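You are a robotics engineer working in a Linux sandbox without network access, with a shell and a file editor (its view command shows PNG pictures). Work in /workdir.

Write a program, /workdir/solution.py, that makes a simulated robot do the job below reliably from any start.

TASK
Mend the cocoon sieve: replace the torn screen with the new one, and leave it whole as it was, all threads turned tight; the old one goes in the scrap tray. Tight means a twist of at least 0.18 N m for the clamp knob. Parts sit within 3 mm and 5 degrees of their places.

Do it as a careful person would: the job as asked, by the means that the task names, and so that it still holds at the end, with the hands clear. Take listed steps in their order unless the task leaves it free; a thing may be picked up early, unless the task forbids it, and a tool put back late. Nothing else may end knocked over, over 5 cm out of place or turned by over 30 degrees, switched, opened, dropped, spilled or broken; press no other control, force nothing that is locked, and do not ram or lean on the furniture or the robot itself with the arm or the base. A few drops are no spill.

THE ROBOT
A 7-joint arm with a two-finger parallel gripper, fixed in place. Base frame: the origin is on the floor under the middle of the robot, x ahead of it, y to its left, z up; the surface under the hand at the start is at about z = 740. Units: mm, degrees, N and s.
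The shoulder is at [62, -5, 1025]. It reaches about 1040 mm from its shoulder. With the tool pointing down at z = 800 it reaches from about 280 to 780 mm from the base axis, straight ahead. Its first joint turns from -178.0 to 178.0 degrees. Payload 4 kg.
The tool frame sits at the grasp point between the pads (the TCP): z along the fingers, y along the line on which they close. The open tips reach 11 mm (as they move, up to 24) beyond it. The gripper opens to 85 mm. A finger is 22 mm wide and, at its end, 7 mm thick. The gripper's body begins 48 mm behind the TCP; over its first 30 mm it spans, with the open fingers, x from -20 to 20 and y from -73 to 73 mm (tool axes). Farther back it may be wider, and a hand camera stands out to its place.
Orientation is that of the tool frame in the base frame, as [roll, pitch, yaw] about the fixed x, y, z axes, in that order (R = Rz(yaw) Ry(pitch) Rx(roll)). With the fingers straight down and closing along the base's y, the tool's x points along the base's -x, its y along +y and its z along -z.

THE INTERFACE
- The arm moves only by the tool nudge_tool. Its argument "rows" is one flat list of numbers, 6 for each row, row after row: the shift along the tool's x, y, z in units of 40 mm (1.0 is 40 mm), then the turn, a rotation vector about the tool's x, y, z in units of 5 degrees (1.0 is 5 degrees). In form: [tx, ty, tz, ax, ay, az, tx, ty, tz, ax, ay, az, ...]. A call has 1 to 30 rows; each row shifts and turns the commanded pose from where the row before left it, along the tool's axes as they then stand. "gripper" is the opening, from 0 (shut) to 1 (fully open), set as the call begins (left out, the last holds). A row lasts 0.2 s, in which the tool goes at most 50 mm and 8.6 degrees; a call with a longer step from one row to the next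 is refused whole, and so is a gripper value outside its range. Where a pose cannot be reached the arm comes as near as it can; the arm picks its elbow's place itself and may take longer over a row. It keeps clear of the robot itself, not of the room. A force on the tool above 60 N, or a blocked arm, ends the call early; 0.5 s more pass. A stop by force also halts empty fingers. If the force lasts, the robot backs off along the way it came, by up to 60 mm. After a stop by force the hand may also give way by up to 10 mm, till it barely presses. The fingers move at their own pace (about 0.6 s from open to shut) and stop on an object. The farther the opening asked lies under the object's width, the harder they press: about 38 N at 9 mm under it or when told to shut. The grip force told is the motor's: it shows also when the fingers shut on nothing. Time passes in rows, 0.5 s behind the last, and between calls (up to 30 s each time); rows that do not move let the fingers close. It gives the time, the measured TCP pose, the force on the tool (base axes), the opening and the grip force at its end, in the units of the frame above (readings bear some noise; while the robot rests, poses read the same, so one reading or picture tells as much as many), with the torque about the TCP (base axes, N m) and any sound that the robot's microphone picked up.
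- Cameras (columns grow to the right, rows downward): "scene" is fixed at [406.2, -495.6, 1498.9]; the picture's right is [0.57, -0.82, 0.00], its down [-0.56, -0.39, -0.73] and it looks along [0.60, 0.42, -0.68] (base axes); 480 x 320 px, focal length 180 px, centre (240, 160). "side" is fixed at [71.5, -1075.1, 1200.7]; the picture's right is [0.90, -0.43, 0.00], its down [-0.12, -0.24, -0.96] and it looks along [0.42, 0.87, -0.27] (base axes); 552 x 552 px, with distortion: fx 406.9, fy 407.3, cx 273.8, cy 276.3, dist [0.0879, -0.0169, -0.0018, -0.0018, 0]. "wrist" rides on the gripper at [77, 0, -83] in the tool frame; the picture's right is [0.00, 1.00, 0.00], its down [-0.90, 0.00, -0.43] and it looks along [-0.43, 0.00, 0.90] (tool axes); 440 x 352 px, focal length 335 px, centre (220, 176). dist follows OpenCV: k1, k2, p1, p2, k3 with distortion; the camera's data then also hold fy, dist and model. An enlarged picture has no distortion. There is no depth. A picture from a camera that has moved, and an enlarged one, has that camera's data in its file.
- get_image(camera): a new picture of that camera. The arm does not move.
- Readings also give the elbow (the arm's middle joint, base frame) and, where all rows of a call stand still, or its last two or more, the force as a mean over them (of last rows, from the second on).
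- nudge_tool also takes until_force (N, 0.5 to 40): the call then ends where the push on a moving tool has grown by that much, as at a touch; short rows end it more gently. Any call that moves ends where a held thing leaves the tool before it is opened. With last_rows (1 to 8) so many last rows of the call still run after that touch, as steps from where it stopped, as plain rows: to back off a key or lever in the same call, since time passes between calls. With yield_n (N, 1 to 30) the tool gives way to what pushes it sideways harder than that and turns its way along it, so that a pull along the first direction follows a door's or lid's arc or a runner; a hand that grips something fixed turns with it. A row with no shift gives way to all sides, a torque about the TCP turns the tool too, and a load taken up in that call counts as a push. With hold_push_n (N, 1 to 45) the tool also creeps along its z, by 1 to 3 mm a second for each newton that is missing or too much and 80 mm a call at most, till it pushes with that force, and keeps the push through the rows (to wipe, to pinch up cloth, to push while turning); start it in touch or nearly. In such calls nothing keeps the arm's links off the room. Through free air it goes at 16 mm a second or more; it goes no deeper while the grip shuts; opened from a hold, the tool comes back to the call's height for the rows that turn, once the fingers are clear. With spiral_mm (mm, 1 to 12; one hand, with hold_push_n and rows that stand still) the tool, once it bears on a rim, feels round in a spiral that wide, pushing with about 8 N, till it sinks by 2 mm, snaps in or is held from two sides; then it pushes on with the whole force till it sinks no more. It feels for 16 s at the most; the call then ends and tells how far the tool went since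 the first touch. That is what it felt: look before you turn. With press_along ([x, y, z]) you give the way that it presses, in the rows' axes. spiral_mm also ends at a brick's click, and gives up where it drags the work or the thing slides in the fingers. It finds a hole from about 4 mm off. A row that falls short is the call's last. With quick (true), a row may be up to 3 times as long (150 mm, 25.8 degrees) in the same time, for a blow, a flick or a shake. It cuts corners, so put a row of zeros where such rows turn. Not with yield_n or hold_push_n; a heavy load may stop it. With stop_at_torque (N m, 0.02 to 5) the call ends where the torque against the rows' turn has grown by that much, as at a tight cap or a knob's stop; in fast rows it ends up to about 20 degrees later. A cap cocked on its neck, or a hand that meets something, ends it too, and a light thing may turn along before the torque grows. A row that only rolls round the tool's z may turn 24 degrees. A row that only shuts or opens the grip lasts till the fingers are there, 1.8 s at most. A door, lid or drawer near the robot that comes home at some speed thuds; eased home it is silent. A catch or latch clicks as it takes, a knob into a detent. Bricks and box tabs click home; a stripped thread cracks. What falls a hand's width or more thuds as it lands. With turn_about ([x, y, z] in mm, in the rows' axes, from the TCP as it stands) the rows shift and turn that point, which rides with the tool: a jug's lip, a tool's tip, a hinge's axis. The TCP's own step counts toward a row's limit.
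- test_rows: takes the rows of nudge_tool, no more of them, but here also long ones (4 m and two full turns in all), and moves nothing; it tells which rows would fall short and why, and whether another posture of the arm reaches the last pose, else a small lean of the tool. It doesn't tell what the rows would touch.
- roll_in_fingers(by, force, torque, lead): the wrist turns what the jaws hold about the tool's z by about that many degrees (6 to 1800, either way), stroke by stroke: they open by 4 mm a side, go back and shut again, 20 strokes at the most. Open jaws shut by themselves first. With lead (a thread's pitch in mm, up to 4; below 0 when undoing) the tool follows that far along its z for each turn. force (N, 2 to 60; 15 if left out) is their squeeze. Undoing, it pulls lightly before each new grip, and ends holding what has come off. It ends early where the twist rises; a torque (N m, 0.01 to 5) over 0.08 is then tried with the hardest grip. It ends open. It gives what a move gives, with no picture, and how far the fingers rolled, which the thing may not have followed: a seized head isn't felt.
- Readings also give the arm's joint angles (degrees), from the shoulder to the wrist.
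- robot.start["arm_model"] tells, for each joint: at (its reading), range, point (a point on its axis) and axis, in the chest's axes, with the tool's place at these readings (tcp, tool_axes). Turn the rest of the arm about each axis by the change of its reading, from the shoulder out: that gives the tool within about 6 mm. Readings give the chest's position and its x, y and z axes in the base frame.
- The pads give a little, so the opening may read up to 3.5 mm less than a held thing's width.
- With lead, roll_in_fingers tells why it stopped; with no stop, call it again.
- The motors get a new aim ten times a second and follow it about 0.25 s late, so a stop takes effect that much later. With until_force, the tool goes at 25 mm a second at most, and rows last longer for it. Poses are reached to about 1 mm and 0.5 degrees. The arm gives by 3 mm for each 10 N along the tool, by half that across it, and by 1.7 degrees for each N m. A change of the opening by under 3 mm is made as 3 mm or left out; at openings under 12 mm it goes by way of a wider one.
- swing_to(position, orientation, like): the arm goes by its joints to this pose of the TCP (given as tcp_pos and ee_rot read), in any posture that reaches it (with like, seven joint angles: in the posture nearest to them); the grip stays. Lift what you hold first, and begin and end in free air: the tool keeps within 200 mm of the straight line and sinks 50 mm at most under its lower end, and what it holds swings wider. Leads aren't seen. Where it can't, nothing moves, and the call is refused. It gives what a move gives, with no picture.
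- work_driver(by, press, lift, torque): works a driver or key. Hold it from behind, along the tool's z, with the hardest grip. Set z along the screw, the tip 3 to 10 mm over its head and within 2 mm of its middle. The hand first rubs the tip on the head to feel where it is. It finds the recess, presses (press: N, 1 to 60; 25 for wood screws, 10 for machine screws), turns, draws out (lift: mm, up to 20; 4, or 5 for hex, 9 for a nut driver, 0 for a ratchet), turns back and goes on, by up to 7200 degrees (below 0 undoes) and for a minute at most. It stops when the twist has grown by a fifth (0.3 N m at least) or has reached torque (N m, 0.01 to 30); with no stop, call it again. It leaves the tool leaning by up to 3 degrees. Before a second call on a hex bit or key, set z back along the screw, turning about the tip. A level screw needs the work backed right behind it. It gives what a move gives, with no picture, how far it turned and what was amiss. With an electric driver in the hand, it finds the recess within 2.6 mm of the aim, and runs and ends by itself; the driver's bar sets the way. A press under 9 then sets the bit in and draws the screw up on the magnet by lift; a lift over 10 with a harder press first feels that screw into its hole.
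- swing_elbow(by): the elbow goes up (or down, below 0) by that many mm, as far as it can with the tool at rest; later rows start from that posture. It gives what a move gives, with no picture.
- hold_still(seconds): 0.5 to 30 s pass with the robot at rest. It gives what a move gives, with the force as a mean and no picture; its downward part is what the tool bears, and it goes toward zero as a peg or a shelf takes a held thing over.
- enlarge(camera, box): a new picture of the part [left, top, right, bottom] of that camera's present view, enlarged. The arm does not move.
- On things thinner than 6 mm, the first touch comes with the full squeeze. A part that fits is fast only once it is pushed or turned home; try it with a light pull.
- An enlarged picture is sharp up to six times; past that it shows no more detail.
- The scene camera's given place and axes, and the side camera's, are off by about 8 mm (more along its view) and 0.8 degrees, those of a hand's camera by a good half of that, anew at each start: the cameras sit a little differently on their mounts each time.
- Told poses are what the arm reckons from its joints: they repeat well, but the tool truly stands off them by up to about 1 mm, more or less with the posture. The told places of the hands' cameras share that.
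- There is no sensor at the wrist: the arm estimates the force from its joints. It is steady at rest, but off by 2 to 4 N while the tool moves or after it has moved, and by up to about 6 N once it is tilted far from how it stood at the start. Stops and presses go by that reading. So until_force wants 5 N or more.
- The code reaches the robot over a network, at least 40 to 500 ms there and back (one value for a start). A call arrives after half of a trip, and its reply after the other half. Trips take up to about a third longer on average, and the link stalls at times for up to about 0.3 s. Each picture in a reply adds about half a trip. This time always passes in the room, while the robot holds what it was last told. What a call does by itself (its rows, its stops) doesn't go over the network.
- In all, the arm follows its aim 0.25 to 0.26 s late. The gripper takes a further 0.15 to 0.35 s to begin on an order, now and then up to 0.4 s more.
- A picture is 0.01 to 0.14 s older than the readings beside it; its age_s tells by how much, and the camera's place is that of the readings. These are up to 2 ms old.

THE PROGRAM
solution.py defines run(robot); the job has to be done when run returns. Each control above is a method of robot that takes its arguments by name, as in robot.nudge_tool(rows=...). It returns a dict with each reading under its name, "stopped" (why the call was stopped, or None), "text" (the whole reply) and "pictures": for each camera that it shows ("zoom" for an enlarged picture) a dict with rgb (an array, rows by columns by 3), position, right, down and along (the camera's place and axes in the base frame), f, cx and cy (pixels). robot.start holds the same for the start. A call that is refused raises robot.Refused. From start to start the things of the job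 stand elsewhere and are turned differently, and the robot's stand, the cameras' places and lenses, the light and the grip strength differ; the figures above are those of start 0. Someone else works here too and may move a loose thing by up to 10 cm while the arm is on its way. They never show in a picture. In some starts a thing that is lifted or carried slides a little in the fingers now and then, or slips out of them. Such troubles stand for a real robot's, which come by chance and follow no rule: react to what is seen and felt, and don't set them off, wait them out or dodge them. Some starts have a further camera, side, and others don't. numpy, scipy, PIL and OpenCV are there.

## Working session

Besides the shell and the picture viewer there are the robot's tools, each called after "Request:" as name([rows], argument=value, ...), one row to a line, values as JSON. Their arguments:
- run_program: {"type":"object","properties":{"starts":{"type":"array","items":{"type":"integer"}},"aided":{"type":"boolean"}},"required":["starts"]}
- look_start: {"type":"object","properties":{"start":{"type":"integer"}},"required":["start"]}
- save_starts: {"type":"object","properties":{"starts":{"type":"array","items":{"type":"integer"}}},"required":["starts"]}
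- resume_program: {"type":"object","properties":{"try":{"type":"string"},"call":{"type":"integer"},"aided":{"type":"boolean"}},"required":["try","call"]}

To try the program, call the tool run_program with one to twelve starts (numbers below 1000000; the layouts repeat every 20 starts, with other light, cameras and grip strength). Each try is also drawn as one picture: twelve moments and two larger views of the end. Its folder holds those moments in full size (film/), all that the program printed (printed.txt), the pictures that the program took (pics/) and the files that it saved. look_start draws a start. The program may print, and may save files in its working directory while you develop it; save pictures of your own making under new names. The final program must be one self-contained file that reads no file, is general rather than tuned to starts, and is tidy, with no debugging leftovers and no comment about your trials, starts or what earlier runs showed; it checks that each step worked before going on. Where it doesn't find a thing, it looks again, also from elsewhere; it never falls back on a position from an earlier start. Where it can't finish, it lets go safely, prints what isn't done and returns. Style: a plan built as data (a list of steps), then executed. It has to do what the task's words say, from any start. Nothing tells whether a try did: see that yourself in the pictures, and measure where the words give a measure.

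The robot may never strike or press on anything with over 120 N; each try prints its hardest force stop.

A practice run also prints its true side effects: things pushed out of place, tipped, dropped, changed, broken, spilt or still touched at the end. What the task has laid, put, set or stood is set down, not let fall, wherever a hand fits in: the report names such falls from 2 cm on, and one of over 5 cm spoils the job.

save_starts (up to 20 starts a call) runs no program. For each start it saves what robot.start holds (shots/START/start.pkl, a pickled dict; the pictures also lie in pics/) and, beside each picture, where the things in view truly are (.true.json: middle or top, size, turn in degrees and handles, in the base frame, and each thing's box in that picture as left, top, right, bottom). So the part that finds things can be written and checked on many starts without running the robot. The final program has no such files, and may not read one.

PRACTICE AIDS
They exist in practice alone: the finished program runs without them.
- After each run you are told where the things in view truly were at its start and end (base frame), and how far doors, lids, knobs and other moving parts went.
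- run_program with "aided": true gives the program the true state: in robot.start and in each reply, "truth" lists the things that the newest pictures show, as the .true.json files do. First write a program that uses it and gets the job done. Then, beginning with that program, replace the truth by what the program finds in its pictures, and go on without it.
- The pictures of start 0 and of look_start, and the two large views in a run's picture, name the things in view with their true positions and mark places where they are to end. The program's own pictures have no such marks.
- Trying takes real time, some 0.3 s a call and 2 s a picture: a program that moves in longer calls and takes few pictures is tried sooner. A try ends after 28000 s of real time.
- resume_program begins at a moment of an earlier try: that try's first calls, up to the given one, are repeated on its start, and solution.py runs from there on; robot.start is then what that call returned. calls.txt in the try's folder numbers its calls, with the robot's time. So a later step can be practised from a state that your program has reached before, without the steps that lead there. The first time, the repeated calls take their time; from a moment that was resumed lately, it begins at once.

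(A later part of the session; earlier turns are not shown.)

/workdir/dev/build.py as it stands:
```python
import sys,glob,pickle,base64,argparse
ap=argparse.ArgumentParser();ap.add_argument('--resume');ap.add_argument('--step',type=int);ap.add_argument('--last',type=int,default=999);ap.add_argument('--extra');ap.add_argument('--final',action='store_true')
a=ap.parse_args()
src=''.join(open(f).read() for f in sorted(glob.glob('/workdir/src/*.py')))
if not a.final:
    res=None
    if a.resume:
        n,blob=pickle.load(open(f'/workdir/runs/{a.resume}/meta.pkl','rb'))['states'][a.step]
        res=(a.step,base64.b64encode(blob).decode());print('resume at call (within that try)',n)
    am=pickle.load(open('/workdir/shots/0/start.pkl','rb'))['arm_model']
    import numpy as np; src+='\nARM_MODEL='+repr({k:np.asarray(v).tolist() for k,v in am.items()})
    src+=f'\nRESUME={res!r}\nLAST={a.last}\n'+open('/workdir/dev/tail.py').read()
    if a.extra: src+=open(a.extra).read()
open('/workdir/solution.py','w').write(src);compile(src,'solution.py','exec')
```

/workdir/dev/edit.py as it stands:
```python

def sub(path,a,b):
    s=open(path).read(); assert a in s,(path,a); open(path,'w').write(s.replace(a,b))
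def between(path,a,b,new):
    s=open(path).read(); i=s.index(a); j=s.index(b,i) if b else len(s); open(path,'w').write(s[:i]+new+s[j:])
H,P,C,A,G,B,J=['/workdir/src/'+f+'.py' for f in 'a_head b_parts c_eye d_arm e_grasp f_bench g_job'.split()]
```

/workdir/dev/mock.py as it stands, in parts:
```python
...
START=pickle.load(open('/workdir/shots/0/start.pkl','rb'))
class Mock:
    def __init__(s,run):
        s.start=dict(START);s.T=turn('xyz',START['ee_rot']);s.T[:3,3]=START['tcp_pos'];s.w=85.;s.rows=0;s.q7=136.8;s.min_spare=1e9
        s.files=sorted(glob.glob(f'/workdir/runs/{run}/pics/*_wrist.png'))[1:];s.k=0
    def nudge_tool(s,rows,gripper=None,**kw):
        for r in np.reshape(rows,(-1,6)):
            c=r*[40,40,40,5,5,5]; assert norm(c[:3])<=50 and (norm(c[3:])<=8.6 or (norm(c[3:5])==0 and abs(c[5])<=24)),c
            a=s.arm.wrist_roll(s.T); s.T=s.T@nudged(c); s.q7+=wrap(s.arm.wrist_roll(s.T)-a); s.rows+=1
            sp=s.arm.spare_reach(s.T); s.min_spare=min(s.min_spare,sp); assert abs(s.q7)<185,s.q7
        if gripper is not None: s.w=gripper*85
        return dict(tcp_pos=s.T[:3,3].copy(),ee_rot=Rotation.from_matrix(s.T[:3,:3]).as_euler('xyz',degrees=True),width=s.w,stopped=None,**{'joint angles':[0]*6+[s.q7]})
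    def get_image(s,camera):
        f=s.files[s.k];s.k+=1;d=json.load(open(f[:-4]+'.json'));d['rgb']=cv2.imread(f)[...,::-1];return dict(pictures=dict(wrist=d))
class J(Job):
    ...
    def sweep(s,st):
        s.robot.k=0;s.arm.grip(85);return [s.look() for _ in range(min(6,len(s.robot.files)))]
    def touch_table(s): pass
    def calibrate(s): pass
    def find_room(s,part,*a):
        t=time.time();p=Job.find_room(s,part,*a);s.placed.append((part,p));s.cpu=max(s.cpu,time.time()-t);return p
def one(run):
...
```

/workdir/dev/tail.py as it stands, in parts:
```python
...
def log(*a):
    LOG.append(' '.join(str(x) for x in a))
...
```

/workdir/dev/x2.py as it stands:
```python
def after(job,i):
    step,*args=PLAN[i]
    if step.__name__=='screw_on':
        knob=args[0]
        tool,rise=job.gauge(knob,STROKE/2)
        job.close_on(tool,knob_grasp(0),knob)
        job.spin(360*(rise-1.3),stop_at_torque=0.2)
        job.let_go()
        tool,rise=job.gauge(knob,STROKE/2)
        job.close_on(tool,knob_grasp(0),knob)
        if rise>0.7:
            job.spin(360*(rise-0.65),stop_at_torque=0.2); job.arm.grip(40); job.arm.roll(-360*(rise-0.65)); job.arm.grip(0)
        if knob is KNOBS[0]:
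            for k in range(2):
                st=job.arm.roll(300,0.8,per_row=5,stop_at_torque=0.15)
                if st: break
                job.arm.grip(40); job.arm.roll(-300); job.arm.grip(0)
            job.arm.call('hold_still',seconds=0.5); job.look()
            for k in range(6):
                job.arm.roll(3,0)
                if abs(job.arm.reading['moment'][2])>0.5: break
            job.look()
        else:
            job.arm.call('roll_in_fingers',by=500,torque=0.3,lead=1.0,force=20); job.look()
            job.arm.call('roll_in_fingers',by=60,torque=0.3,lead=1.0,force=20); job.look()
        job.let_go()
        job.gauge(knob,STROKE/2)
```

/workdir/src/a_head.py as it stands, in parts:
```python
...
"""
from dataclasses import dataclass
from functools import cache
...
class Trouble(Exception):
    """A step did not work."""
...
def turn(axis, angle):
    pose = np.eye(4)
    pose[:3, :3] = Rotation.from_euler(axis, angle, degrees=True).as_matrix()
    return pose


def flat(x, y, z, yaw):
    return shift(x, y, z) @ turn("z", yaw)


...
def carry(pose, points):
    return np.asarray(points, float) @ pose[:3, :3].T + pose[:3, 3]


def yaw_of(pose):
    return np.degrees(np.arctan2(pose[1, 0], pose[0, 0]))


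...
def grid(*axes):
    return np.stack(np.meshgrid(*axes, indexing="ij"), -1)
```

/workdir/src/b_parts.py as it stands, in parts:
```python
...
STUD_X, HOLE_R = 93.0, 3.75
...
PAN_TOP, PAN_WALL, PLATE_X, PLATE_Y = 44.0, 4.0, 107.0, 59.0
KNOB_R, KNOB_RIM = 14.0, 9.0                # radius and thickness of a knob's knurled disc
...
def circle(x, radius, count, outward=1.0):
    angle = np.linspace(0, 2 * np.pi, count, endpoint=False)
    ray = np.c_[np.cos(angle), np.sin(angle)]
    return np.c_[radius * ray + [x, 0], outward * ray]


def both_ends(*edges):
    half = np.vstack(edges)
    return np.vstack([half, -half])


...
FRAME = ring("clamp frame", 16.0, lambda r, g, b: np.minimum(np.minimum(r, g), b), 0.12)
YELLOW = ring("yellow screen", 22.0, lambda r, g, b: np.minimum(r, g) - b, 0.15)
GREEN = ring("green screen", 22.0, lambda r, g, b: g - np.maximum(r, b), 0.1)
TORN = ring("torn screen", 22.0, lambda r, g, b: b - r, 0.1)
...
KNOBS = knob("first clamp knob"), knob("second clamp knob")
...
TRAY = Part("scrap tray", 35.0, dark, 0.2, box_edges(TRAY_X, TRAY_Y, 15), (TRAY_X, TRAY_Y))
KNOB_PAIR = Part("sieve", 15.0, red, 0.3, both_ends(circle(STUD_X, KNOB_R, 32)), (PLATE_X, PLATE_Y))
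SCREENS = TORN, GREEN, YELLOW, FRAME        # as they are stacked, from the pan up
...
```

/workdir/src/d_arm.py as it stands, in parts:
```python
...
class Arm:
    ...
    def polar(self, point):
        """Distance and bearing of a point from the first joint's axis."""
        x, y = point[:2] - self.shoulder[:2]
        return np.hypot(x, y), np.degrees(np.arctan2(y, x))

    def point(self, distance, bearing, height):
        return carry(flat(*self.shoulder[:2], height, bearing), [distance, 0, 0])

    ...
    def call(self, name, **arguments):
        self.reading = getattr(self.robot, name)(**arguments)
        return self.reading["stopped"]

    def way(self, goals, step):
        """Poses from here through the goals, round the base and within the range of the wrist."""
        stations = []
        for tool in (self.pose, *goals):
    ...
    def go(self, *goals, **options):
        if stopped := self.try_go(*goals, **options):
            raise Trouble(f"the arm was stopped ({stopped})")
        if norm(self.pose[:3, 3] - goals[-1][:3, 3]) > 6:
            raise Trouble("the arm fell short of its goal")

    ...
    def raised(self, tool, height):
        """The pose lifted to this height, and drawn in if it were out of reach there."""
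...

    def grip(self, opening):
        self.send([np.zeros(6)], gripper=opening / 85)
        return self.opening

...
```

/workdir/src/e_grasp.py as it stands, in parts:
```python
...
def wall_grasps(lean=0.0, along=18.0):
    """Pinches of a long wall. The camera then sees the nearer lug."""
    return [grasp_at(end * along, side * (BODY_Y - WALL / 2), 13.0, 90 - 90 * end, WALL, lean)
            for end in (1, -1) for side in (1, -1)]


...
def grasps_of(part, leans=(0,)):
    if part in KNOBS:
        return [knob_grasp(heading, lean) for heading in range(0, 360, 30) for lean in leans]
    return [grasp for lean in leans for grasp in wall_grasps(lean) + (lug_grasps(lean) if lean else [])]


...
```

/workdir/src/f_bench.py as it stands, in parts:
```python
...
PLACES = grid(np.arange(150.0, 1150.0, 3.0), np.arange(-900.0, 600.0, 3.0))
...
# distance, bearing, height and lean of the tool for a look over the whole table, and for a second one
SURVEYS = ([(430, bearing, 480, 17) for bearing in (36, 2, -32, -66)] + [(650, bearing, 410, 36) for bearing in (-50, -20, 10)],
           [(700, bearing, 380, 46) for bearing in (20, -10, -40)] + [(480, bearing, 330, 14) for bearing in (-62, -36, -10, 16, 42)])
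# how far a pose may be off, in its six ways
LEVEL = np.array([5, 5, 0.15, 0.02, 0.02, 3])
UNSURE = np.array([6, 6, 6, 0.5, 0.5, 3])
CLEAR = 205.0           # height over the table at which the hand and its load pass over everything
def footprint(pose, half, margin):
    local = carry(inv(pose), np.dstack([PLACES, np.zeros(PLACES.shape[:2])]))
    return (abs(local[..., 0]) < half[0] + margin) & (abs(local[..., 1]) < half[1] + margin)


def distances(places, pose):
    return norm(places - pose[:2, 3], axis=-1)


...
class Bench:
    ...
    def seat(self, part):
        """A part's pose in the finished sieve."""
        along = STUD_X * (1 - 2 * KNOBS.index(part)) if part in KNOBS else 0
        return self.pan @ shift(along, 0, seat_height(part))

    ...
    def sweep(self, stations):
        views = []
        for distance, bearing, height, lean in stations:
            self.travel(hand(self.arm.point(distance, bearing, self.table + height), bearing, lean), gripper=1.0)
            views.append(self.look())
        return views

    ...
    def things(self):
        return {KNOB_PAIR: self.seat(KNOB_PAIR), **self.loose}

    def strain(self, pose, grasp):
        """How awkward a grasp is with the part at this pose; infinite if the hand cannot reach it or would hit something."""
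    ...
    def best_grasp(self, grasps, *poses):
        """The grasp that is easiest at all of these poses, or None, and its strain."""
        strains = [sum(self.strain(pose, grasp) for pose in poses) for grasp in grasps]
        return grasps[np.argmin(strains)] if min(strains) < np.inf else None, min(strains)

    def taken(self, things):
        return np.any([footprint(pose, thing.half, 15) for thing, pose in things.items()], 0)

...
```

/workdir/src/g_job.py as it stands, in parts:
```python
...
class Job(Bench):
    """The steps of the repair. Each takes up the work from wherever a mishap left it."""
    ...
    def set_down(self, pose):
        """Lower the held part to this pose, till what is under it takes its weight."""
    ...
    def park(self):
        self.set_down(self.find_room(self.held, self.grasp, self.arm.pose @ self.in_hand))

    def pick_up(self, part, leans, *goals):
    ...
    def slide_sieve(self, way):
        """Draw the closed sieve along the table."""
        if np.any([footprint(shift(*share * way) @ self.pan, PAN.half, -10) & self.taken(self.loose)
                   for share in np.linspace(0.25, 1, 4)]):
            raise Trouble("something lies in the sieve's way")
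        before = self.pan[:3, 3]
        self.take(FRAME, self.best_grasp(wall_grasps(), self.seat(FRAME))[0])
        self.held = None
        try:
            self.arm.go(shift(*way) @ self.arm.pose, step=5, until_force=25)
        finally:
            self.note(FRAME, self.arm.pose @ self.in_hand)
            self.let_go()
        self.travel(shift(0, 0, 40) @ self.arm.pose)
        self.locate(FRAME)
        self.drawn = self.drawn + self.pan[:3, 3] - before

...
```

View /workdir/v.png

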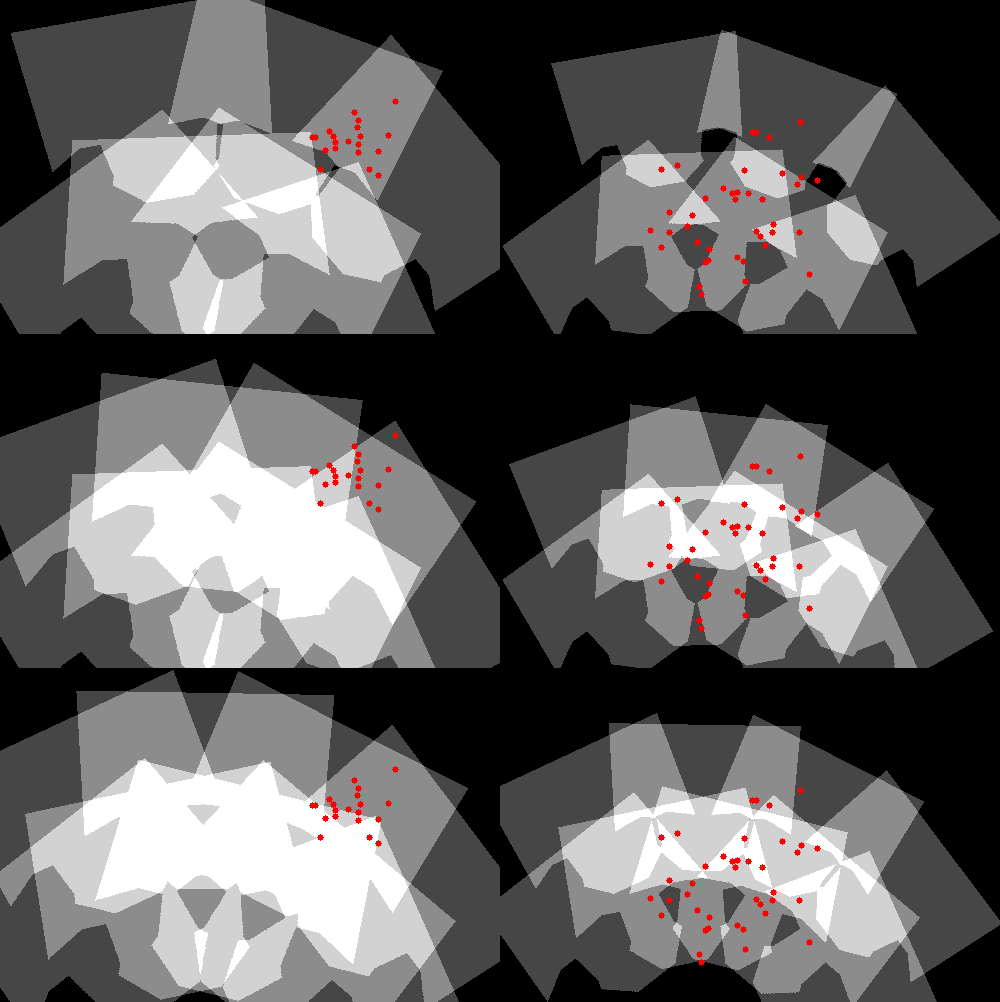

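```bash
cd /workdir/dev; python3 - <<'E'
import glob,re,json,numpy as np
for f in sorted(glob.glob('../runs/009*/log.txt')+glob.glob('../runs/010*/log.txt')):
    n=int(re.search(r'start(\d+)',f)[1]); T={t['name']:t for t in json.load(open(f'../shots/{n%20}/pics/000_scene.true.json'))['things']}
    txt=open(f).read()
    for m in re.finditer(r'(sieve pan|new screen|scrap tray) (\S+) (\S+) \S+ (\S+) ',txt): 
        if m[2][0].isdigit(): T[m[1]]=dict(centre=[float(m[2]),float(m[3])],yaw=float(m[4]))
    out=[]
    for m in list(re.finditer(r'spot (sieve|new screen|scrap tray) \[ *(\S+) +(\S+) +\S+\] yaw (\S+) .* s (\S+)',txt)):
        t=T[m[1].replace('sieve','sieve pan')]
        out.append(f"{m[1][:3]} {np.hypot(float(m[2])-t['centre'][0],float(m[3])-t['centre'][1]):.0f}/{(float(m[4])-t['yaw']+90)%180-90:.0f} s{m[5]}")
    print(n,' | '.join(out))
E
sed -i 's/min(6,len(s.robot.files))/min(7,len(s.robot.files))/; s#glob.glob(./workdir/runs/006\*.)+glob.glob(./workdir/runs/008_start\[059\].)#[f for f in glob.glob("/workdir/runs/009*")+glob.glob("/workdir/runs/010*") if f[-2:] not in ("21","30")]#' mock.py; time python3 mock.py 2>&1 | cut -c1-260
```

```text
20 sie 3/1 s0.74 | new 1/-1 s0.66 | scr 4/-3 s0.69
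21 
22 sie 1/-1 s0.79 | new 3/-1 s0.84 | scr 1/0 s0.82
23 sie 2/0 s0.85 | new 3/0 s0.85 | scr 2/-1 s0.84
24 sie 4/1 s0.82 | new 5/1 s0.84 | scr 5/0 s0.95
25 sie 4/-2 s0.80 | new 8/1 s0.75 | scr 8/-1 s0.83
26 sie 4/0 s0.81 | new 4/1 s0.85 | scr 5/0 s0.83
27 sie 6/0 s0.79 | new 10/1 s0.82 | scr 6/-1 s0.75
28 sie 6/1 s0.83 | new 8/0 s0.82 | scr 4/0 s0.83
29 sie 3/0 s0.79 | new 1/0 s0.85 | scr 4/-1 s0.84
30 sie 44/27 s0.43 | new 4/1 s0.84 | scr 1/1 s0.89 | sie 44/27 s0.40 | new 6/1 s0.83 | scr 1/1 s0.91
31 sie 5/0 s0.80 | new 11/2 s0.79 | scr 3/0 s0.60
32 sie 9/0 s0.77 | new 9/1 s0.77 | scr 6/1 s0.92
33 sie 6/-2 s0.77 | new 7/0 s0.80 | scr 5/1 s0.80
34 sie 3/1 s0.75 | new 4/0 s0.80 | scr 8/0 s0.78
35 sie 2/-2 s0.75 | new 4/-2 s0.81 | scr 2/1 s0.82
36 sie 4/2 s0.75 | new 6/2 s0.86 | scr 8/1 s0.87
37 sie 4/-2 s0.82 | new 7/0 s0.86 | scr 4/0 s0.89
38 sie 5/-1 s0.79 | new 7/-1 s0.85 | scr 6/-2 s0.85
39 sie 8/-1 s0.71 | new 14/1 s0.83 | scr 13/-1 s0.89
009_start20 ok drawn 0 rows 1468 minspare 62 cpu 0.3 clamp :L0,sp171,r12 yellow:L0,sp171,r12 green :L0,sp171,r12 torn s:L0,sp171,r12 new sc:L0,sp100,r126 green :L0,sp278,r65 yellow:L0,sp277,r-15 clamp :L0,sp170,r48
009_start22 ok drawn 0 rows 1554 minspare 40 cpu 0.7 new sc:L55g,sp115,r26 clamp :L0,sp176,r39 yellow:L0,sp180,r39 green :L0,sp186,r39 torn s:L0,sp190,r39 new sc:L0,sp91,r132 green :L0,sp259,r-22 yellow:L0,sp180,r-37 clamp :L0,sp255,r-22
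009_start23 ok drawn 0 rows 1504 minspare 55 cpu 0.7 new sc:L40g,sp115,r35 clamp :L0,sp271,r-1 yellow:L0,sp271,r-1 green :L0,sp271,r-1 torn s:L0,sp271,r-1 new sc:L0,sp92,r136 green :L0,sp291,r47 yellow:L0,sp277,r-35 clamp :L0,sp288,r22
009_start24 ok drawn 0 rows 1461 minspare 7 cpu 0.3 clamp :L0,sp163,r-28 yellow:L0,sp167,r-28 green :L0,sp172,r-28 torn s:L0,sp177,r-28 new sc:L0,sp31,r104 green :L0,sp262,r9 yellow:L0,sp150,r-51 clamp :L0,sp286,r-9
009_start25 ok drawn 0 rows 1490 minspare 59 cpu 0.4 new sc:L20g,sp91,r32 clamp :L0,sp264,r15 yellow:L0,sp264,r15 green :L0,sp264,r15 torn s:L0,sp264,r15 new sc:L0,sp175,r77 green :L0,sp279,r-34 yellow:L0,sp253,r16 clamp :L0,sp188,r-16
009_start26 ok drawn 0 rows 1491 minspare 23 cpu 0.8 new sc:L40g,sp106,r29 clamp :L0,sp275,r46 yellow:L0,sp280,r46 green :L0,sp280,r46 torn s:L0,sp280,r46 new sc:L0,sp90,r50 green :L0,sp78,r81 yellow:L0,sp215,r74 clamp :L0,sp234,r14
009_start27 ok drawn 0 rows 1497 minspare 9 cpu 0.6 new sc:L40g,sp86,r20 clamp :L0,sp192,r-3 yellow:L0,sp196,r-3 green :L0,sp202,r-3 torn s:L0,sp206,r-3 new sc:L0,sp92,r75 green :L0,sp142,r-0 yellow:L0,sp224,r-39 clamp :L0,sp263,r21
009_start28 ok drawn 0 rows 1515 minspare 48 cpu 0.7 new sc:L40g,sp128,r30 clamp :L0,sp250,r-12 yellow:L0,sp255,r-12 green :L0,sp262,r-12 torn s:L0,sp267,r-12 new sc:L0,sp94,r89 green :L0,sp98,r72 yellow:L0,sp250,r-38 clamp :L0,sp271,r11
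009_start29 ok drawn 0 rows 1498 minspare 38 cpu 0.4 new sc:L20g,sp95,r23 clamp :L0,sp226,r22 yellow:L0,sp226,r22 green :L0,sp226,r22 torn s:L0,sp226,r22 new sc:L0,sp170,r86 green :L0,sp74,r9 yellow:L0,sp237,r58 clamp :L0,sp269,r-5
010_start31 there is no room for the green screen drawn 110 rows 961 minspare 1 cpu 1.1 clamp :L0,sp25,r18 new sc:L65g,sp46,r26 clamp :L0,sp131,r17 yellow:L0,sp135,r17 green :L0,sp140,r17
010_start32 ok drawn 0 rows 1503 minspare 11 cpu 0.3 clamp :L0,sp119,r55 yellow:L0,sp119,r55 green :L0,sp119,r55 torn s:L0,sp119,r55 new sc:L0,sp31,r123 green :L0,sp187,r23 yellow:L0,sp234,r9 clamp :L0,sp266,r84
010_start33 ok drawn 0 rows 1493 minspare 13 cpu 0.3 clamp :L0,sp131,r16 yellow:L0,sp131,r16 green :L0,sp131,r16 torn s:L0,sp131,r16 new sc:L0,sp49,r118 green :L0,sp114,r-6 yellow:L0,sp213,r65 clamp :L0,sp281,r-28
010_start34 ok drawn 0 rows 1534 minspare 33 cpu 0.5 new sc:L20,sp64,r-36 clamp :L0,sp151,r-3 yellow:L0,sp156,r-3 green :L0,sp161,r-3 torn s:L0,sp165,r-3 new sc:L0,sp159,r118 green :L0,sp259,r-36 yellow:L0,sp238,r-12 clamp :L0,sp281,r-13
010_start35 ok drawn 40 rows 1574 minspare -6 cpu 0.5 clamp :L0,sp85,r5 new sc:L40g,sp156,r22 clamp :L0,sp124,r5 yellow:L0,sp128,r5 green :L0,sp133,r5 torn s:L0,sp137,r5 new sc:L0,sp92,r85 green :L0,sp258,r-34 yellow:L0,sp248,r11 clamp :L0,sp283,r-15 clamp :L0
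010_start36 ok drawn 40 rows 1593 minspare 22 cpu 0.4 clamp :L0,sp78,r-4 new sc:L20g,sp81,r33 clamp :L0,sp117,r-5 yellow:L0,sp121,r-5 green :L0,sp125,r-5 torn s:L0,sp129,r-5 new sc:L0,sp167,r86 green :L0,sp195,r-42 yellow:L0,sp285,r-52 clamp :L0,sp285,r-28 cla
010_start37 ok drawn 0 rows 1516 minspare 12 cpu 0.4 new sc:L20g,sp85,r18 clamp :L0,sp205,r20 yellow:L0,sp210,r20 green :L0,sp215,r20 torn s:L0,sp220,r20 new sc:L0,sp166,r92 green :L0,sp47,r96 yellow:L0,sp277,r-38 clamp :L0,sp245,r-20
010_start38 ok drawn 0 rows 1573 minspare 39 cpu 0.3 new sc:L20g,sp70,r37 clamp :L0,sp210,r87 yellow:L0,sp210,r87 green :L0,sp210,r87 torn s:L0,sp210,r87 new sc:L0,sp93,r-38 green :L0,sp229,r-2 yellow:L0,sp82,r3 clamp :L0,sp152,r29
010_start39 ok drawn 0 rows 1525 minspare 56 cpu 0.6 new sc:L40g,sp100,r25 clamp :L0,sp202,r44 yellow:L0,sp202,r44 green :L0,sp202,r44 torn s:L0,sp202,r44 new sc:L0,sp94,r78 green :L0,sp163,r61 yellow:L0,sp271,r49 clamp :L0,sp257,r11
real	1m41.189s
user	1m40.066s
sys	0m2.032s
```

View /workdir/v.png

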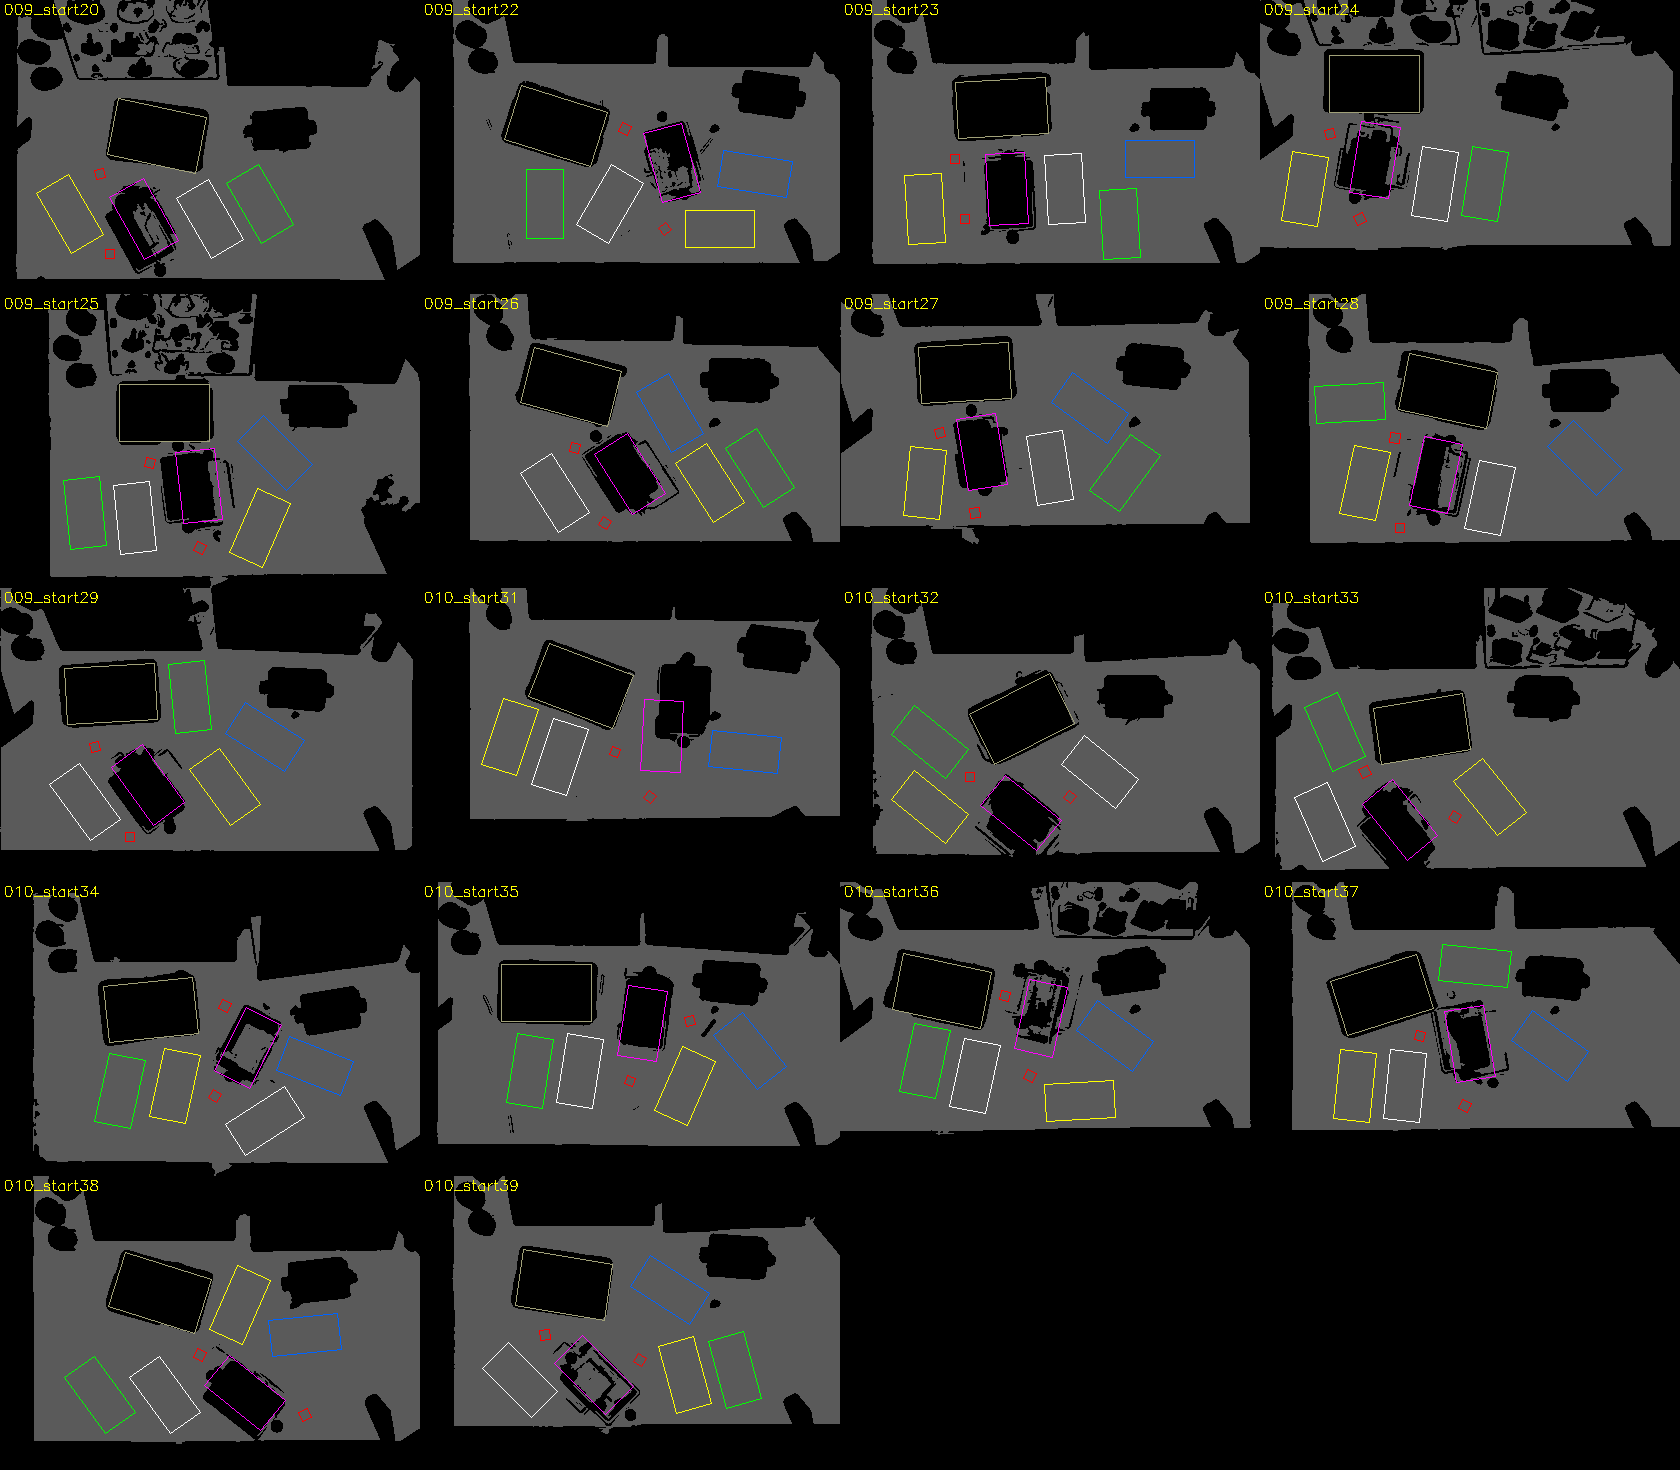

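```bash
cd /workdir/dev; python3 - <<'E'
from edit import *
between(B,"SURVEYS = (","# how far a pose",'''SURVEYS = ([(430, bearing, 480, 17) for bearing in (36, 2, -32, -66)]
           + [(560, bearing, 470, 29) for bearing in (-58, -32, -6, 20)],
           [(620, bearing, 430, 36) for bearing in (33, 7, -19, -45)]
           + [(440, bearing, 380, 10) for bearing in (-70, -45, -20, 5, 30)])
''')
sub(P,'both_ends(circle(STUD_X, KNOB_R, 32)), (PLATE_X, PLATE_Y))','both_ends(circle(STUD_X, KNOB_R, 32)), (PLATE_X, PLATE_Y), 0.56)')
sub(A,'''        self.reading = getattr(self.robot, name)(**arguments)
        return self.reading["stopped"]
''','''        try:
            self.reading = getattr(self.robot, name)(**arguments)
        except self.robot.Refused as refusal:
            raise Trouble(f"the arm refused a move ({refusal})") from None
        return self.reading["stopped"]
''')
sub(A,'''    def grip(self, opening):''','''    def straighten(self, height):
        """Rise to this height, with the elbow over the shoulder and the wrist in the middle of its range."""
        self.go(self.raised(self.pose, height - 150))
        bearing = float(self.polar(self.pose[:3, 3])[1])
        with suppress(Trouble):
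            self.call("swing_to", position=self.point(430, bearing, height).tolist(),
                      orientation=[180, -17, bearing], like=[bearing, 5, 0, 72, 0, 86, 0])

    def grip(self, opening):''')
sub(H,"from dataclasses","from contextlib import suppress\nfrom dataclasses")
sub(B,'''        views = []
        for stations in SURVEYS:''','''        self.arm.straighten(self.table + 480)
        views = []
        for stations in SURVEYS:''')
between(B,"    def taken(self, things):",None,'''    def taken(self, things, margin):
        return np.any([footprint(pose, thing.half, margin) for thing, pose in things.items()], 0)

    def bare_places(self, part, yaw, margin):
        """Where a part would lie on the bare table with this margin round it."""
        square = np.dstack([grid(*[np.arange(-150.0, 151.0, 3.0)] * 2), np.zeros((101, 101))])
        shape = np.all(abs(carry(turn("z", -yaw), square))[..., :2] < np.add(part.half, (margin / 2, margin)), -1)
        return shape.astype(np.float32)

    def find_room(self, part, grasp, near):
        """A bare place close to a pose, where the part can be laid down in this grasp and picked up again."""
        square = np.dstack([grid(*[np.arange(-150.0, 151.0, 3.0)] * 2), np.zeros((101, 101))])
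        choices = []
        for margin, extra in ((22, 0), (12, 500)):
            taken = (~self.bare | self.taken(self.things(), 0.7 * margin)).astype(np.float32)
            for swing in np.arange(-180, 180, 15):
                yaw = yaw_of(near) + swing
                shape = np.all(abs(carry(turn("z", -yaw), square))[..., :2] < np.add(part.half, (10, margin)), -1)
                places = PLACES[::4, ::4][cv2.filter2D(taken, -1, shape.astype(np.float32))[::4, ::4] < 0.5]
                choices += [(way + abs(swing) + extra, *place, yaw) for way, place in zip(distances(places, near), places)]
        best = np.inf, None
        for cost, x, y, yaw in sorted(choices):
            if cost > best[0]:
                break
            pose = flat(x, y, self.table + part.height, yaw)
            cost += 3 * self.strain(pose, grasp)
            if grasp.lean and cost < best[0]:
                cost += 3 * self.best_grasp(grasps_of(part), pose, self.seat(part))[1]
            if cost < best[0]:
                best = cost, pose
        if best[1] is None:
            raise Trouble(f"there is no room for the {part.name}")
        return best[1]
''')
between(B,"    def bare_places(","    def find_room(","")
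sub(J,"PAN.half, -10) & self.taken(self.loose)","PAN.half, 0) & self.taken(self.loose, 0)")
sub('mock.py',"    def touch_table(s): pass","    def touch_table(s): pass\n    def __init__(s,m): Job.__init__(s,m); s.arm.straighten=lambda h:None")
sub('mock.py',"class Mock:\n","class Mock:\n    Refused=KeyError\n")
E
python3 mock.py 010_start31 010_start35 010_start36 009_start22 | cut -c1-330; python3 - <<'E'
import json
for n in (1,11,15,16):
    print(n,[(t['name'],t['centre'][:2],t['yaw']) for t in json.load(open(f'/workdir/shots/{n}/pics/000_scene.true.json'))['things'] if t['name'] in('sieve pan','new screen','scrap tray')])
E
```

```text
010_start31 there is no room for the green screen drawn 110 rows 958 minspare -5 cpu 1.8 clamp :L0,sp25,r18 new sc:L65g,sp46,r26 clamp :L0,sp131,r17 yellow:L0,sp135,r17 green :L0,sp140,r17
010_start35 ok drawn 40 rows 1575 minspare 1 cpu 1.0 clamp :L0,sp85,r5 new sc:L40g,sp156,r22 clamp :L0,sp124,r5 yellow:L0,sp128,r5 green :L0,sp133,r5 torn s:L0,sp137,r5 new sc:L0,sp94,r100 green :L0,sp252,r-33 yellow:L0,sp279,r27 clamp :L0,sp291,r-14 clamp :L0,sp124,r5
010_start36 ok drawn 40 rows 1591 minspare 25 cpu 0.8 clamp :L0,sp78,r-4 new sc:L20g,sp81,r33 clamp :L0,sp117,r-5 yellow:L0,sp121,r-5 green :L0,sp125,r-5 torn s:L0,sp129,r-5 new sc:L0,sp169,r103 green :L0,sp202,r-43 yellow:L0,sp285,r-45 clamp :L0,sp286,r-27 clamp :L0,sp117,r-5
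009_start22 ok drawn 0 rows 1550 minspare 39 cpu 1.2 new sc:L55g,sp115,r26 clamp :L0,sp176,r39 yellow:L0,sp180,r39 green :L0,sp186,r39 torn s:L0,sp190,r39 new sc:L0,sp89,r132 green :L0,sp271,r-35 yellow:L0,sp182,r-37 clamp :L0,sp260,r-23Traceback (most recent call last):
  File "<stdin>", line 3, in <module>
KeyError: 'centre'
```

View /workdir/v.png

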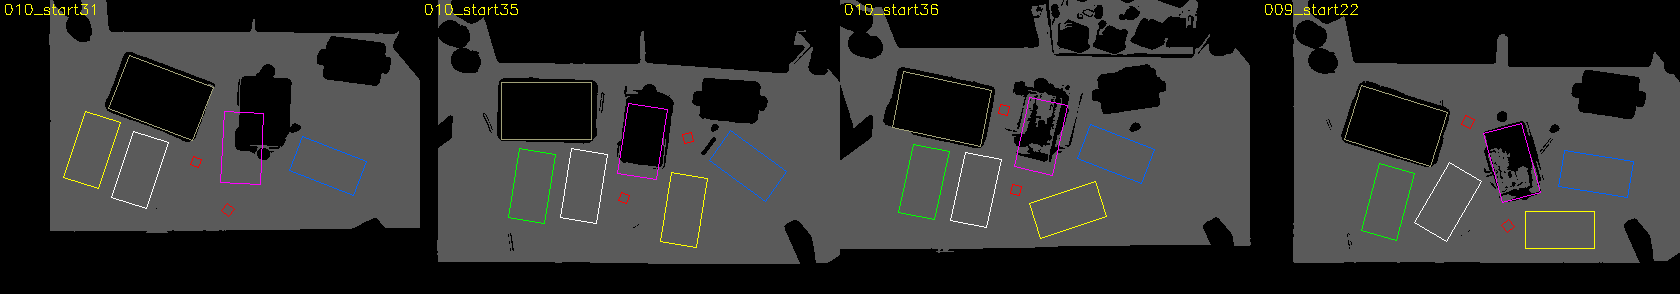

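```bash
cd /workdir/dev; python3 - <<'E'
from edit import *
sub(B,"def find_room(self, part, grasp, near):","def find_room(self, part, grasp, near, kept=()):")
sub(B,"self.taken(self.things(), 0.7 * margin)","self.taken(self.things() | dict(kept), 0.7 * margin)")
sub(J,'''        self.set_down(self.find_room(self.held, self.grasp, self.arm.pose @ self.in_hand))
''','''        """Lay the held part on the table. A knob leaves the large places to the screens that come after it."""
        kept = {}
        if self.held in KNOBS and TORN in self.fitted:
            for part in (FRAME, YELLOW, GREEN):
                grasp, _ = self.best_grasp(wall_grasps(), self.seat(part))
                kept[part] = self.find_room(part, grasp, self.seat(part), kept)
        self.set_down(self.find_room(self.held, self.grasp, self.arm.pose @ self.in_hand, kept))
''')
sub('mock.py',"s.placed.append((part,p))","s.placed.append((part,p)) if part is s.held else 0")
E
python3 mock.py 010_start31 010_start35 010_start36 009_start22 | cut -c1-330; grep -h TRUTH ../runs/009_start21/log.txt ../runs/010_start3[156]/log.txt | grep -o '\(sieve pan\|new screen\|scrap tray\) [^;]*'; cd ..; python3 dev/build.py --extra dev/x2.py
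```

```text
010_start31 ok drawn 110 rows 1659 minspare -5 cpu 1.9 clamp :L0,sp25,r18 new sc:L65g,sp46,r26 clamp :L0,sp131,r17 yellow:L0,sp135,r17 green :L0,sp140,r17 torn s:L0,sp144,r17 new sc:L0,sp95,r116 green :L0,sp117,r-31 yellow:L0,sp231,r-19 clamp :L0,sp286,r1 clamp :L0,sp131,r17
010_start35 ok drawn 40 rows 1575 minspare 1 cpu 1.0 clamp :L0,sp85,r5 new sc:L40g,sp156,r22 clamp :L0,sp124,r5 yellow:L0,sp128,r5 green :L0,sp133,r5 torn s:L0,sp137,r5 new sc:L0,sp94,r100 green :L0,sp252,r-33 yellow:L0,sp279,r27 clamp :L0,sp291,r-14 clamp :L0,sp124,r5
010_start36 ok drawn 40 rows 1592 minspare 25 cpu 0.8 clamp :L0,sp78,r-4 new sc:L20g,sp81,r33 clamp :L0,sp117,r-5 yellow:L0,sp121,r-5 green :L0,sp125,r-5 torn s:L0,sp129,r-5 new sc:L0,sp169,r103 green :L0,sp185,r-44 yellow:L0,sp291,r-46 clamp :L0,sp283,r-29 clamp :L0,sp117,r-5
009_start22 ok drawn 0 rows 1557 minspare 39 cpu 1.3 new sc:L55g,sp115,r26 clamp :L0,sp176,r39 yellow:L0,sp180,r39 green :L0,sp186,r39 torn s:L0,sp190,r39 new sc:L0,sp89,r132 green :L0,sp271,r-35 yellow:L0,sp288,r-44 clamp :L0,sp260,r-23
sieve pan 663.0 -157.0 809.0 173.0 0
new screen 738.0 -347.0 751.0 -85.0 0
sieve pan 690.0 -298.0 809.0 177.0 0
new screen 846.0 -588.0 751.0 -98.0 0
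scrap tray 740.0 -1.0 757.0 -111.0 0
sieve pan 646.0 -199.0 809.0 173.0 0
new screen 728.0 -447.0 751.0 -94.0 0
scrap tray 697.0 100.0 757.0 -91.0 0
sieve pan 664.0 -136.0 809.0 166.0 0
new screen 757.0 -390.0 751.0 -83.0 0
scrap tray 712.0 170.0 757.0 -103.0 0
```

View /workdir/v.png

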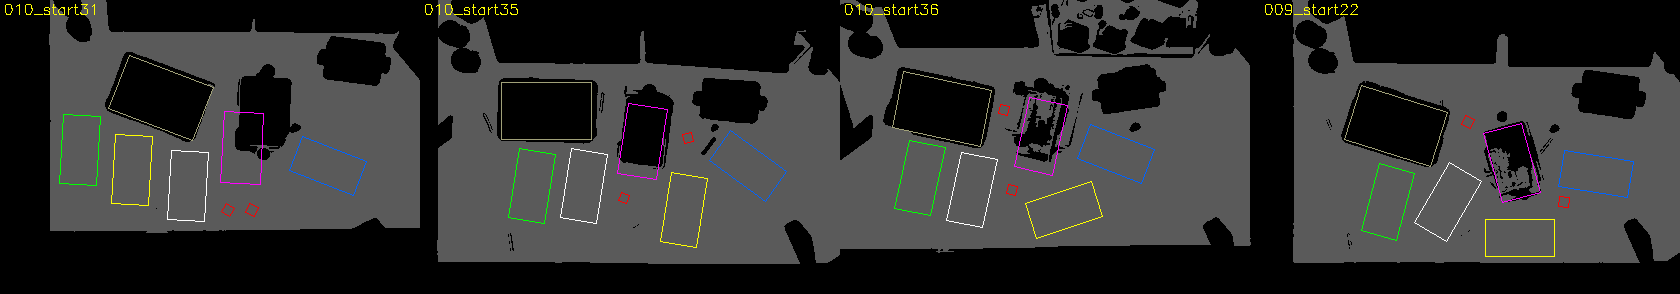

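Request:
run_program(starts=[51,41,53,45,42,47], aided=true)

```text
start 51: the program ran to its end; ended at 113 s after 57 calls; force stops 0; side effects: none; picture: runs/011_start51/film.png
truly, at the start (base frame, mm): sieve pan middle [690.0, -298.0, 809.0], turned 177.0 degrees; new screen middle [846.0, -588.0, 751.0], turned -98.0 degrees; green screen middle [690.0, -298.0, 817.0], turned 177.0 degrees; yellow screen middle [690.0, -298.0, 839.0], turned 177.0 degrees; clamp frame middle [690.0, -298.0, 858.0], turned 177.0 degrees; clamp knob middle [783.0, -303.0, 873.0], turned 177.0 degrees; clamp knob middle [597.0, -292.0, 873.0], turned 177.0 degrees; torn screen middle [690.0, -298.0, 795.0], turned 177.0 degrees; scrap tray top [740.0, -1.0, 744.0], turned -111.0 degrees
truly, at the end (base frame, mm): sieve pan middle [690.0, -298.0, 809.0], turned 177.0 degrees; new screen middle [846.0, -588.0, 751.0], turned -98.0 degrees; green screen middle [690.0, -298.0, 817.0], turned 177.0 degrees; yellow screen middle [690.0, -298.0, 839.0], turned 177.0 degrees; clamp frame middle [690.0, -298.0, 858.0], turned 177.0 degrees; clamp knob middle [783.0, -303.0, 873.0], turned 177.0 degrees; clamp knob middle [597.0, -292.0, 873.0], turned 177.0 degrees; torn screen middle [690.0, -298.0, 795.0], turned 177.0 degrees; scrap tray top [740.0, -1.0, 744.0], turned -111.0 degrees; scrap tray middle [740.0, -1.0, 757.0], turned -111.0 degrees; aerator leaflet middle [1039.0, -65.0, 873.0], turned -90.0 degrees; cocoon sieve leaflet middle [1036.0, -507.0, 873.0], turned -91.0 degrees
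FAILED Trouble('the clamp frame is not where it should be')

start 41: the program ran to its end; ended at 77 s after 39 calls; force stops 0; side effects: none; picture: runs/011_start41/film.png
truly, at the start (base frame, mm): sieve pan middle [663.0, -157.0, 809.0], turned 173.0 degrees; new screen middle [738.0, -347.0, 751.0], turned -85.0 degrees; green screen middle [663.0, -157.0, 817.0], turned 173.0 degrees; yellow screen middle [663.0, -157.0, 839.0], turned 173.0 degrees; clamp frame middle [663.0, -157.0, 858.0], turned 173.0 degrees; clamp knob middle [755.0, -169.0, 873.0], turned 173.0 degrees; clamp knob middle [570.0, -145.0, 873.0], turned 173.0 degrees; torn screen middle [663.0, -157.0, 795.0], turned 173.0 degrees; scrap tray top [715.0, 128.0, 744.0], turned -85.0 degrees
truly, at the end (base frame, mm): sieve pan middle [663.0, -157.0, 809.0], turned 173.0 degrees; new screen middle [738.0, -347.0, 751.0], turned -85.0 degrees; green screen middle [663.0, -157.0, 817.0], turned 173.0 degrees; yellow screen middle [663.0, -157.0, 839.0], turned 173.0 degrees; clamp frame middle [663.0, -157.0, 858.0], turned 173.0 degrees; clamp knob middle [755.0, -169.0, 873.0], turned 173.0 degrees; clamp knob middle [570.0, -145.0, 873.0], turned 173.0 degrees; torn screen middle [663.0, -157.0, 795.0], turned 173.0 degrees; scrap tray top [715.0, 128.0, 744.0], turned -85.0 degrees; scrap tray middle [715.0, 128.0, 757.0], turned -85.0 degrees; aerator leaflet middle [989.0, 85.0, 873.0], turned -90.0 degrees; cocoon sieve leaflet middle [960.0, -387.0, 873.0], turned -91.0 degrees
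FAILED Trouble('the clamp frame is not where it should be')

start 53: the program ran to its end; ended at 257 s after 117 calls; force stops 0; side effects: none; picture: runs/011_start53/film.png
truly, at the start (base frame, mm): sieve pan middle [339.0, 55.0, 809.0], turned -139.0 degrees; new screen middle [699.0, -376.0, 751.0], turned -93.0 degrees; green screen middle [339.0, 55.0, 817.0], turned -139.0 degrees; yellow screen middle [339.0, 55.0, 839.0], turned -139.0 degrees; clamp frame middle [339.0, 55.0, 858.0], turned -139.0 degrees; clamp knob middle [410.0, 116.0, 873.0], turned -139.0 degrees; clamp knob middle [269.0, -5.0, 873.0], turned -139.0 degrees; torn screen middle [339.0, 55.0, 795.0], turned -139.0 degrees; scrap tray top [614.0, -7.0, 744.0], turned -82.0 degrees
truly, at the end (base frame, mm): sieve pan middle [341.0, 56.0, 809.0], turned -140.0 degrees; new screen middle [699.0, -376.0, 751.0], turned -93.0 degrees; green screen middle [341.0, 56.0, 817.0], turned -140.0 degrees; yellow screen middle [341.0, 56.0, 839.0], turned -140.0 degrees; clamp frame middle [341.0, 56.0, 858.0], turned -140.0 degrees; clamp knob middle [412.0, 116.0, 879.0], turned 25.0 degrees; clamp knob middle [270.0, -5.0, 873.0], turned -140.0 degrees; torn screen middle [341.0, 56.0, 795.0], turned -140.0 degrees; scrap tray top [614.0, -7.0, 744.0], turned -82.0 degrees; scrap tray middle [614.0, -7.0, 757.0], turned -82.0 degrees
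FAILED Trouble('the first clamp knob does not unscrew')

start 45: the program ran to its end; ended at 456 s after 192 calls; force stops 0; side effects: none; picture: runs/011_start45/film.png
truly, at the start (base frame, mm): sieve pan middle [460.0, -119.0, 809.0], turned -172.0 degrees; new screen middle [693.0, -477.0, 751.0], turned -91.0 degrees; green screen middle [460.0, -119.0, 817.0], turned -172.0 degrees; yellow screen middle [460.0, -119.0, 839.0], turned -172.0 degrees; clamp frame middle [460.0, -119.0, 858.0], turned -172.0 degrees; clamp knob middle [552.0, -107.0, 873.0], turned -172.0 degrees; clamp knob middle [368.0, -132.0, 873.0], turned -172.0 degrees; torn screen middle [460.0, -119.0, 795.0], turned -172.0 degrees; scrap tray top [683.0, -14.0, 744.0], turned -89.0 degrees
truly, at the end (base frame, mm): sieve pan middle [458.0, -118.0, 809.0], turned -173.0 degrees; new screen middle [560.0, -373.0, 751.0], turned -121.0 degrees; green screen middle [458.0, -119.0, 817.0], turned -173.0 degrees; yellow screen middle [458.0, -119.0, 839.0], turned -173.0 degrees; clamp frame middle [457.0, -119.0, 858.0], turned -173.0 degrees; clamp knob middle [631.0, -216.0, 747.0], turned -44.0 degrees; clamp knob middle [365.0, -130.0, 879.0], turned 86.0 degrees; torn screen middle [458.0, -119.0, 795.0], turned -173.0 degrees; scrap tray top [683.0, -14.0, 744.0], turned -89.0 degrees; scrap tray middle [683.0, -14.0, 757.0], turned -89.0 degrees
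FAILED Trouble('the second clamp knob does not unscrew')

start 42: the program ran to its end; ended at 372 s after 146 calls; force stops 0; side effects: none; picture: runs/011_start42/film.png
truly, at the start (base frame, mm): sieve pan middle [543.0, -275.0, 809.0], turned -164.0 degrees; new screen middle [744.0, -567.0, 751.0], turned -98.0 degrees; green screen middle [543.0, -275.0, 817.0], turned -164.0 degrees; yellow screen middle [543.0, -275.0, 839.0], turned -164.0 degrees; clamp frame middle [543.0, -275.0, 858.0], turned -164.0 degrees; clamp knob middle [632.0, -250.0, 873.0], turned -164.0 degrees; clamp knob middle [453.0, -300.0, 873.0], turned -164.0 degrees; torn screen middle [543.0, -275.0, 795.0], turned -164.0 degrees; scrap tray top [653.0, 71.0, 744.0], turned -108.0 degrees
truly, at the end (base frame, mm): sieve pan middle [543.0, -274.0, 809.0], turned -164.0 degrees; new screen middle [512.0, -528.0, 751.0], turned -98.0 degrees; green screen middle [543.0, -274.0, 817.0], turned -164.0 degrees; yellow screen middle [543.0, -274.0, 839.0], turned -164.0 degrees; clamp frame middle [543.0, -274.0, 858.0], turned -164.0 degrees; clamp knob middle [632.0, -248.0, 879.0], turned -129.0 degrees; clamp knob middle [454.0, -300.0, 873.0], turned -163.0 degrees; torn screen middle [543.0, -274.0, 795.0], turned -164.0 degrees; scrap tray top [653.0, 71.0, 744.0], turned -108.0 degrees; scrap tray middle [653.0, 71.0, 757.0], turned -108.0 degrees; cocoon sieve leaflet middle [929.0, -478.0, 873.0], turned -90.0 degrees; aerator leaflet middle [939.0, -15.0, 873.0], turned -90.0 degrees
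FAILED Trouble('the first clamp knob does not unscrew')

start 47: the program ran to its end; ended at 449 s after 186 calls; force stops 0; side effects: none; picture: runs/011_start47/film.png
truly, at the start (base frame, mm): sieve pan middle [563.0, 51.0, 809.0], turned -171.0 degrees; new screen middle [814.0, -463.0, 751.0], turned -97.0 degrees; green screen middle [563.0, 51.0, 817.0], turned -171.0 degrees; yellow screen middle [563.0, 51.0, 839.0], turned -171.0 degrees; clamp frame middle [563.0, 51.0, 858.0], turned -171.0 degrees; clamp knob middle [655.0, 66.0, 873.0], turned -171.0 degrees; clamp knob middle [471.0, 37.0, 873.0], turned -171.0 degrees; torn screen middle [563.0, 51.0, 795.0], turned -171.0 degrees; scrap tray top [800.0, 102.0, 744.0], turned -86.0 degrees
truly, at the end (base frame, mm): sieve pan middle [562.0, 51.0, 809.0], turned -171.0 degrees; new screen middle [654.0, -350.0, 751.0], turned -127.0 degrees; green screen middle [562.0, 50.0, 817.0], turned -171.0 degrees; yellow screen middle [562.0, 50.0, 839.0], turned -171.0 degrees; clamp frame middle [562.0, 50.0, 858.0], turned -171.0 degrees; clamp knob middle [714.0, -85.0, 747.0], turned 106.0 degrees; clamp knob middle [391.0, 12.0, 747.0], turned -169.0 degrees; torn screen middle [562.0, 50.0, 795.0], turned -171.0 degrees; scrap tray top [800.0, 102.0, 744.0], turned -86.0 degrees; scrap tray middle [800.0, 102.0, 757.0], turned -86.0 degrees
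FAILED Trouble('the clamp frame is not where it should be')
```

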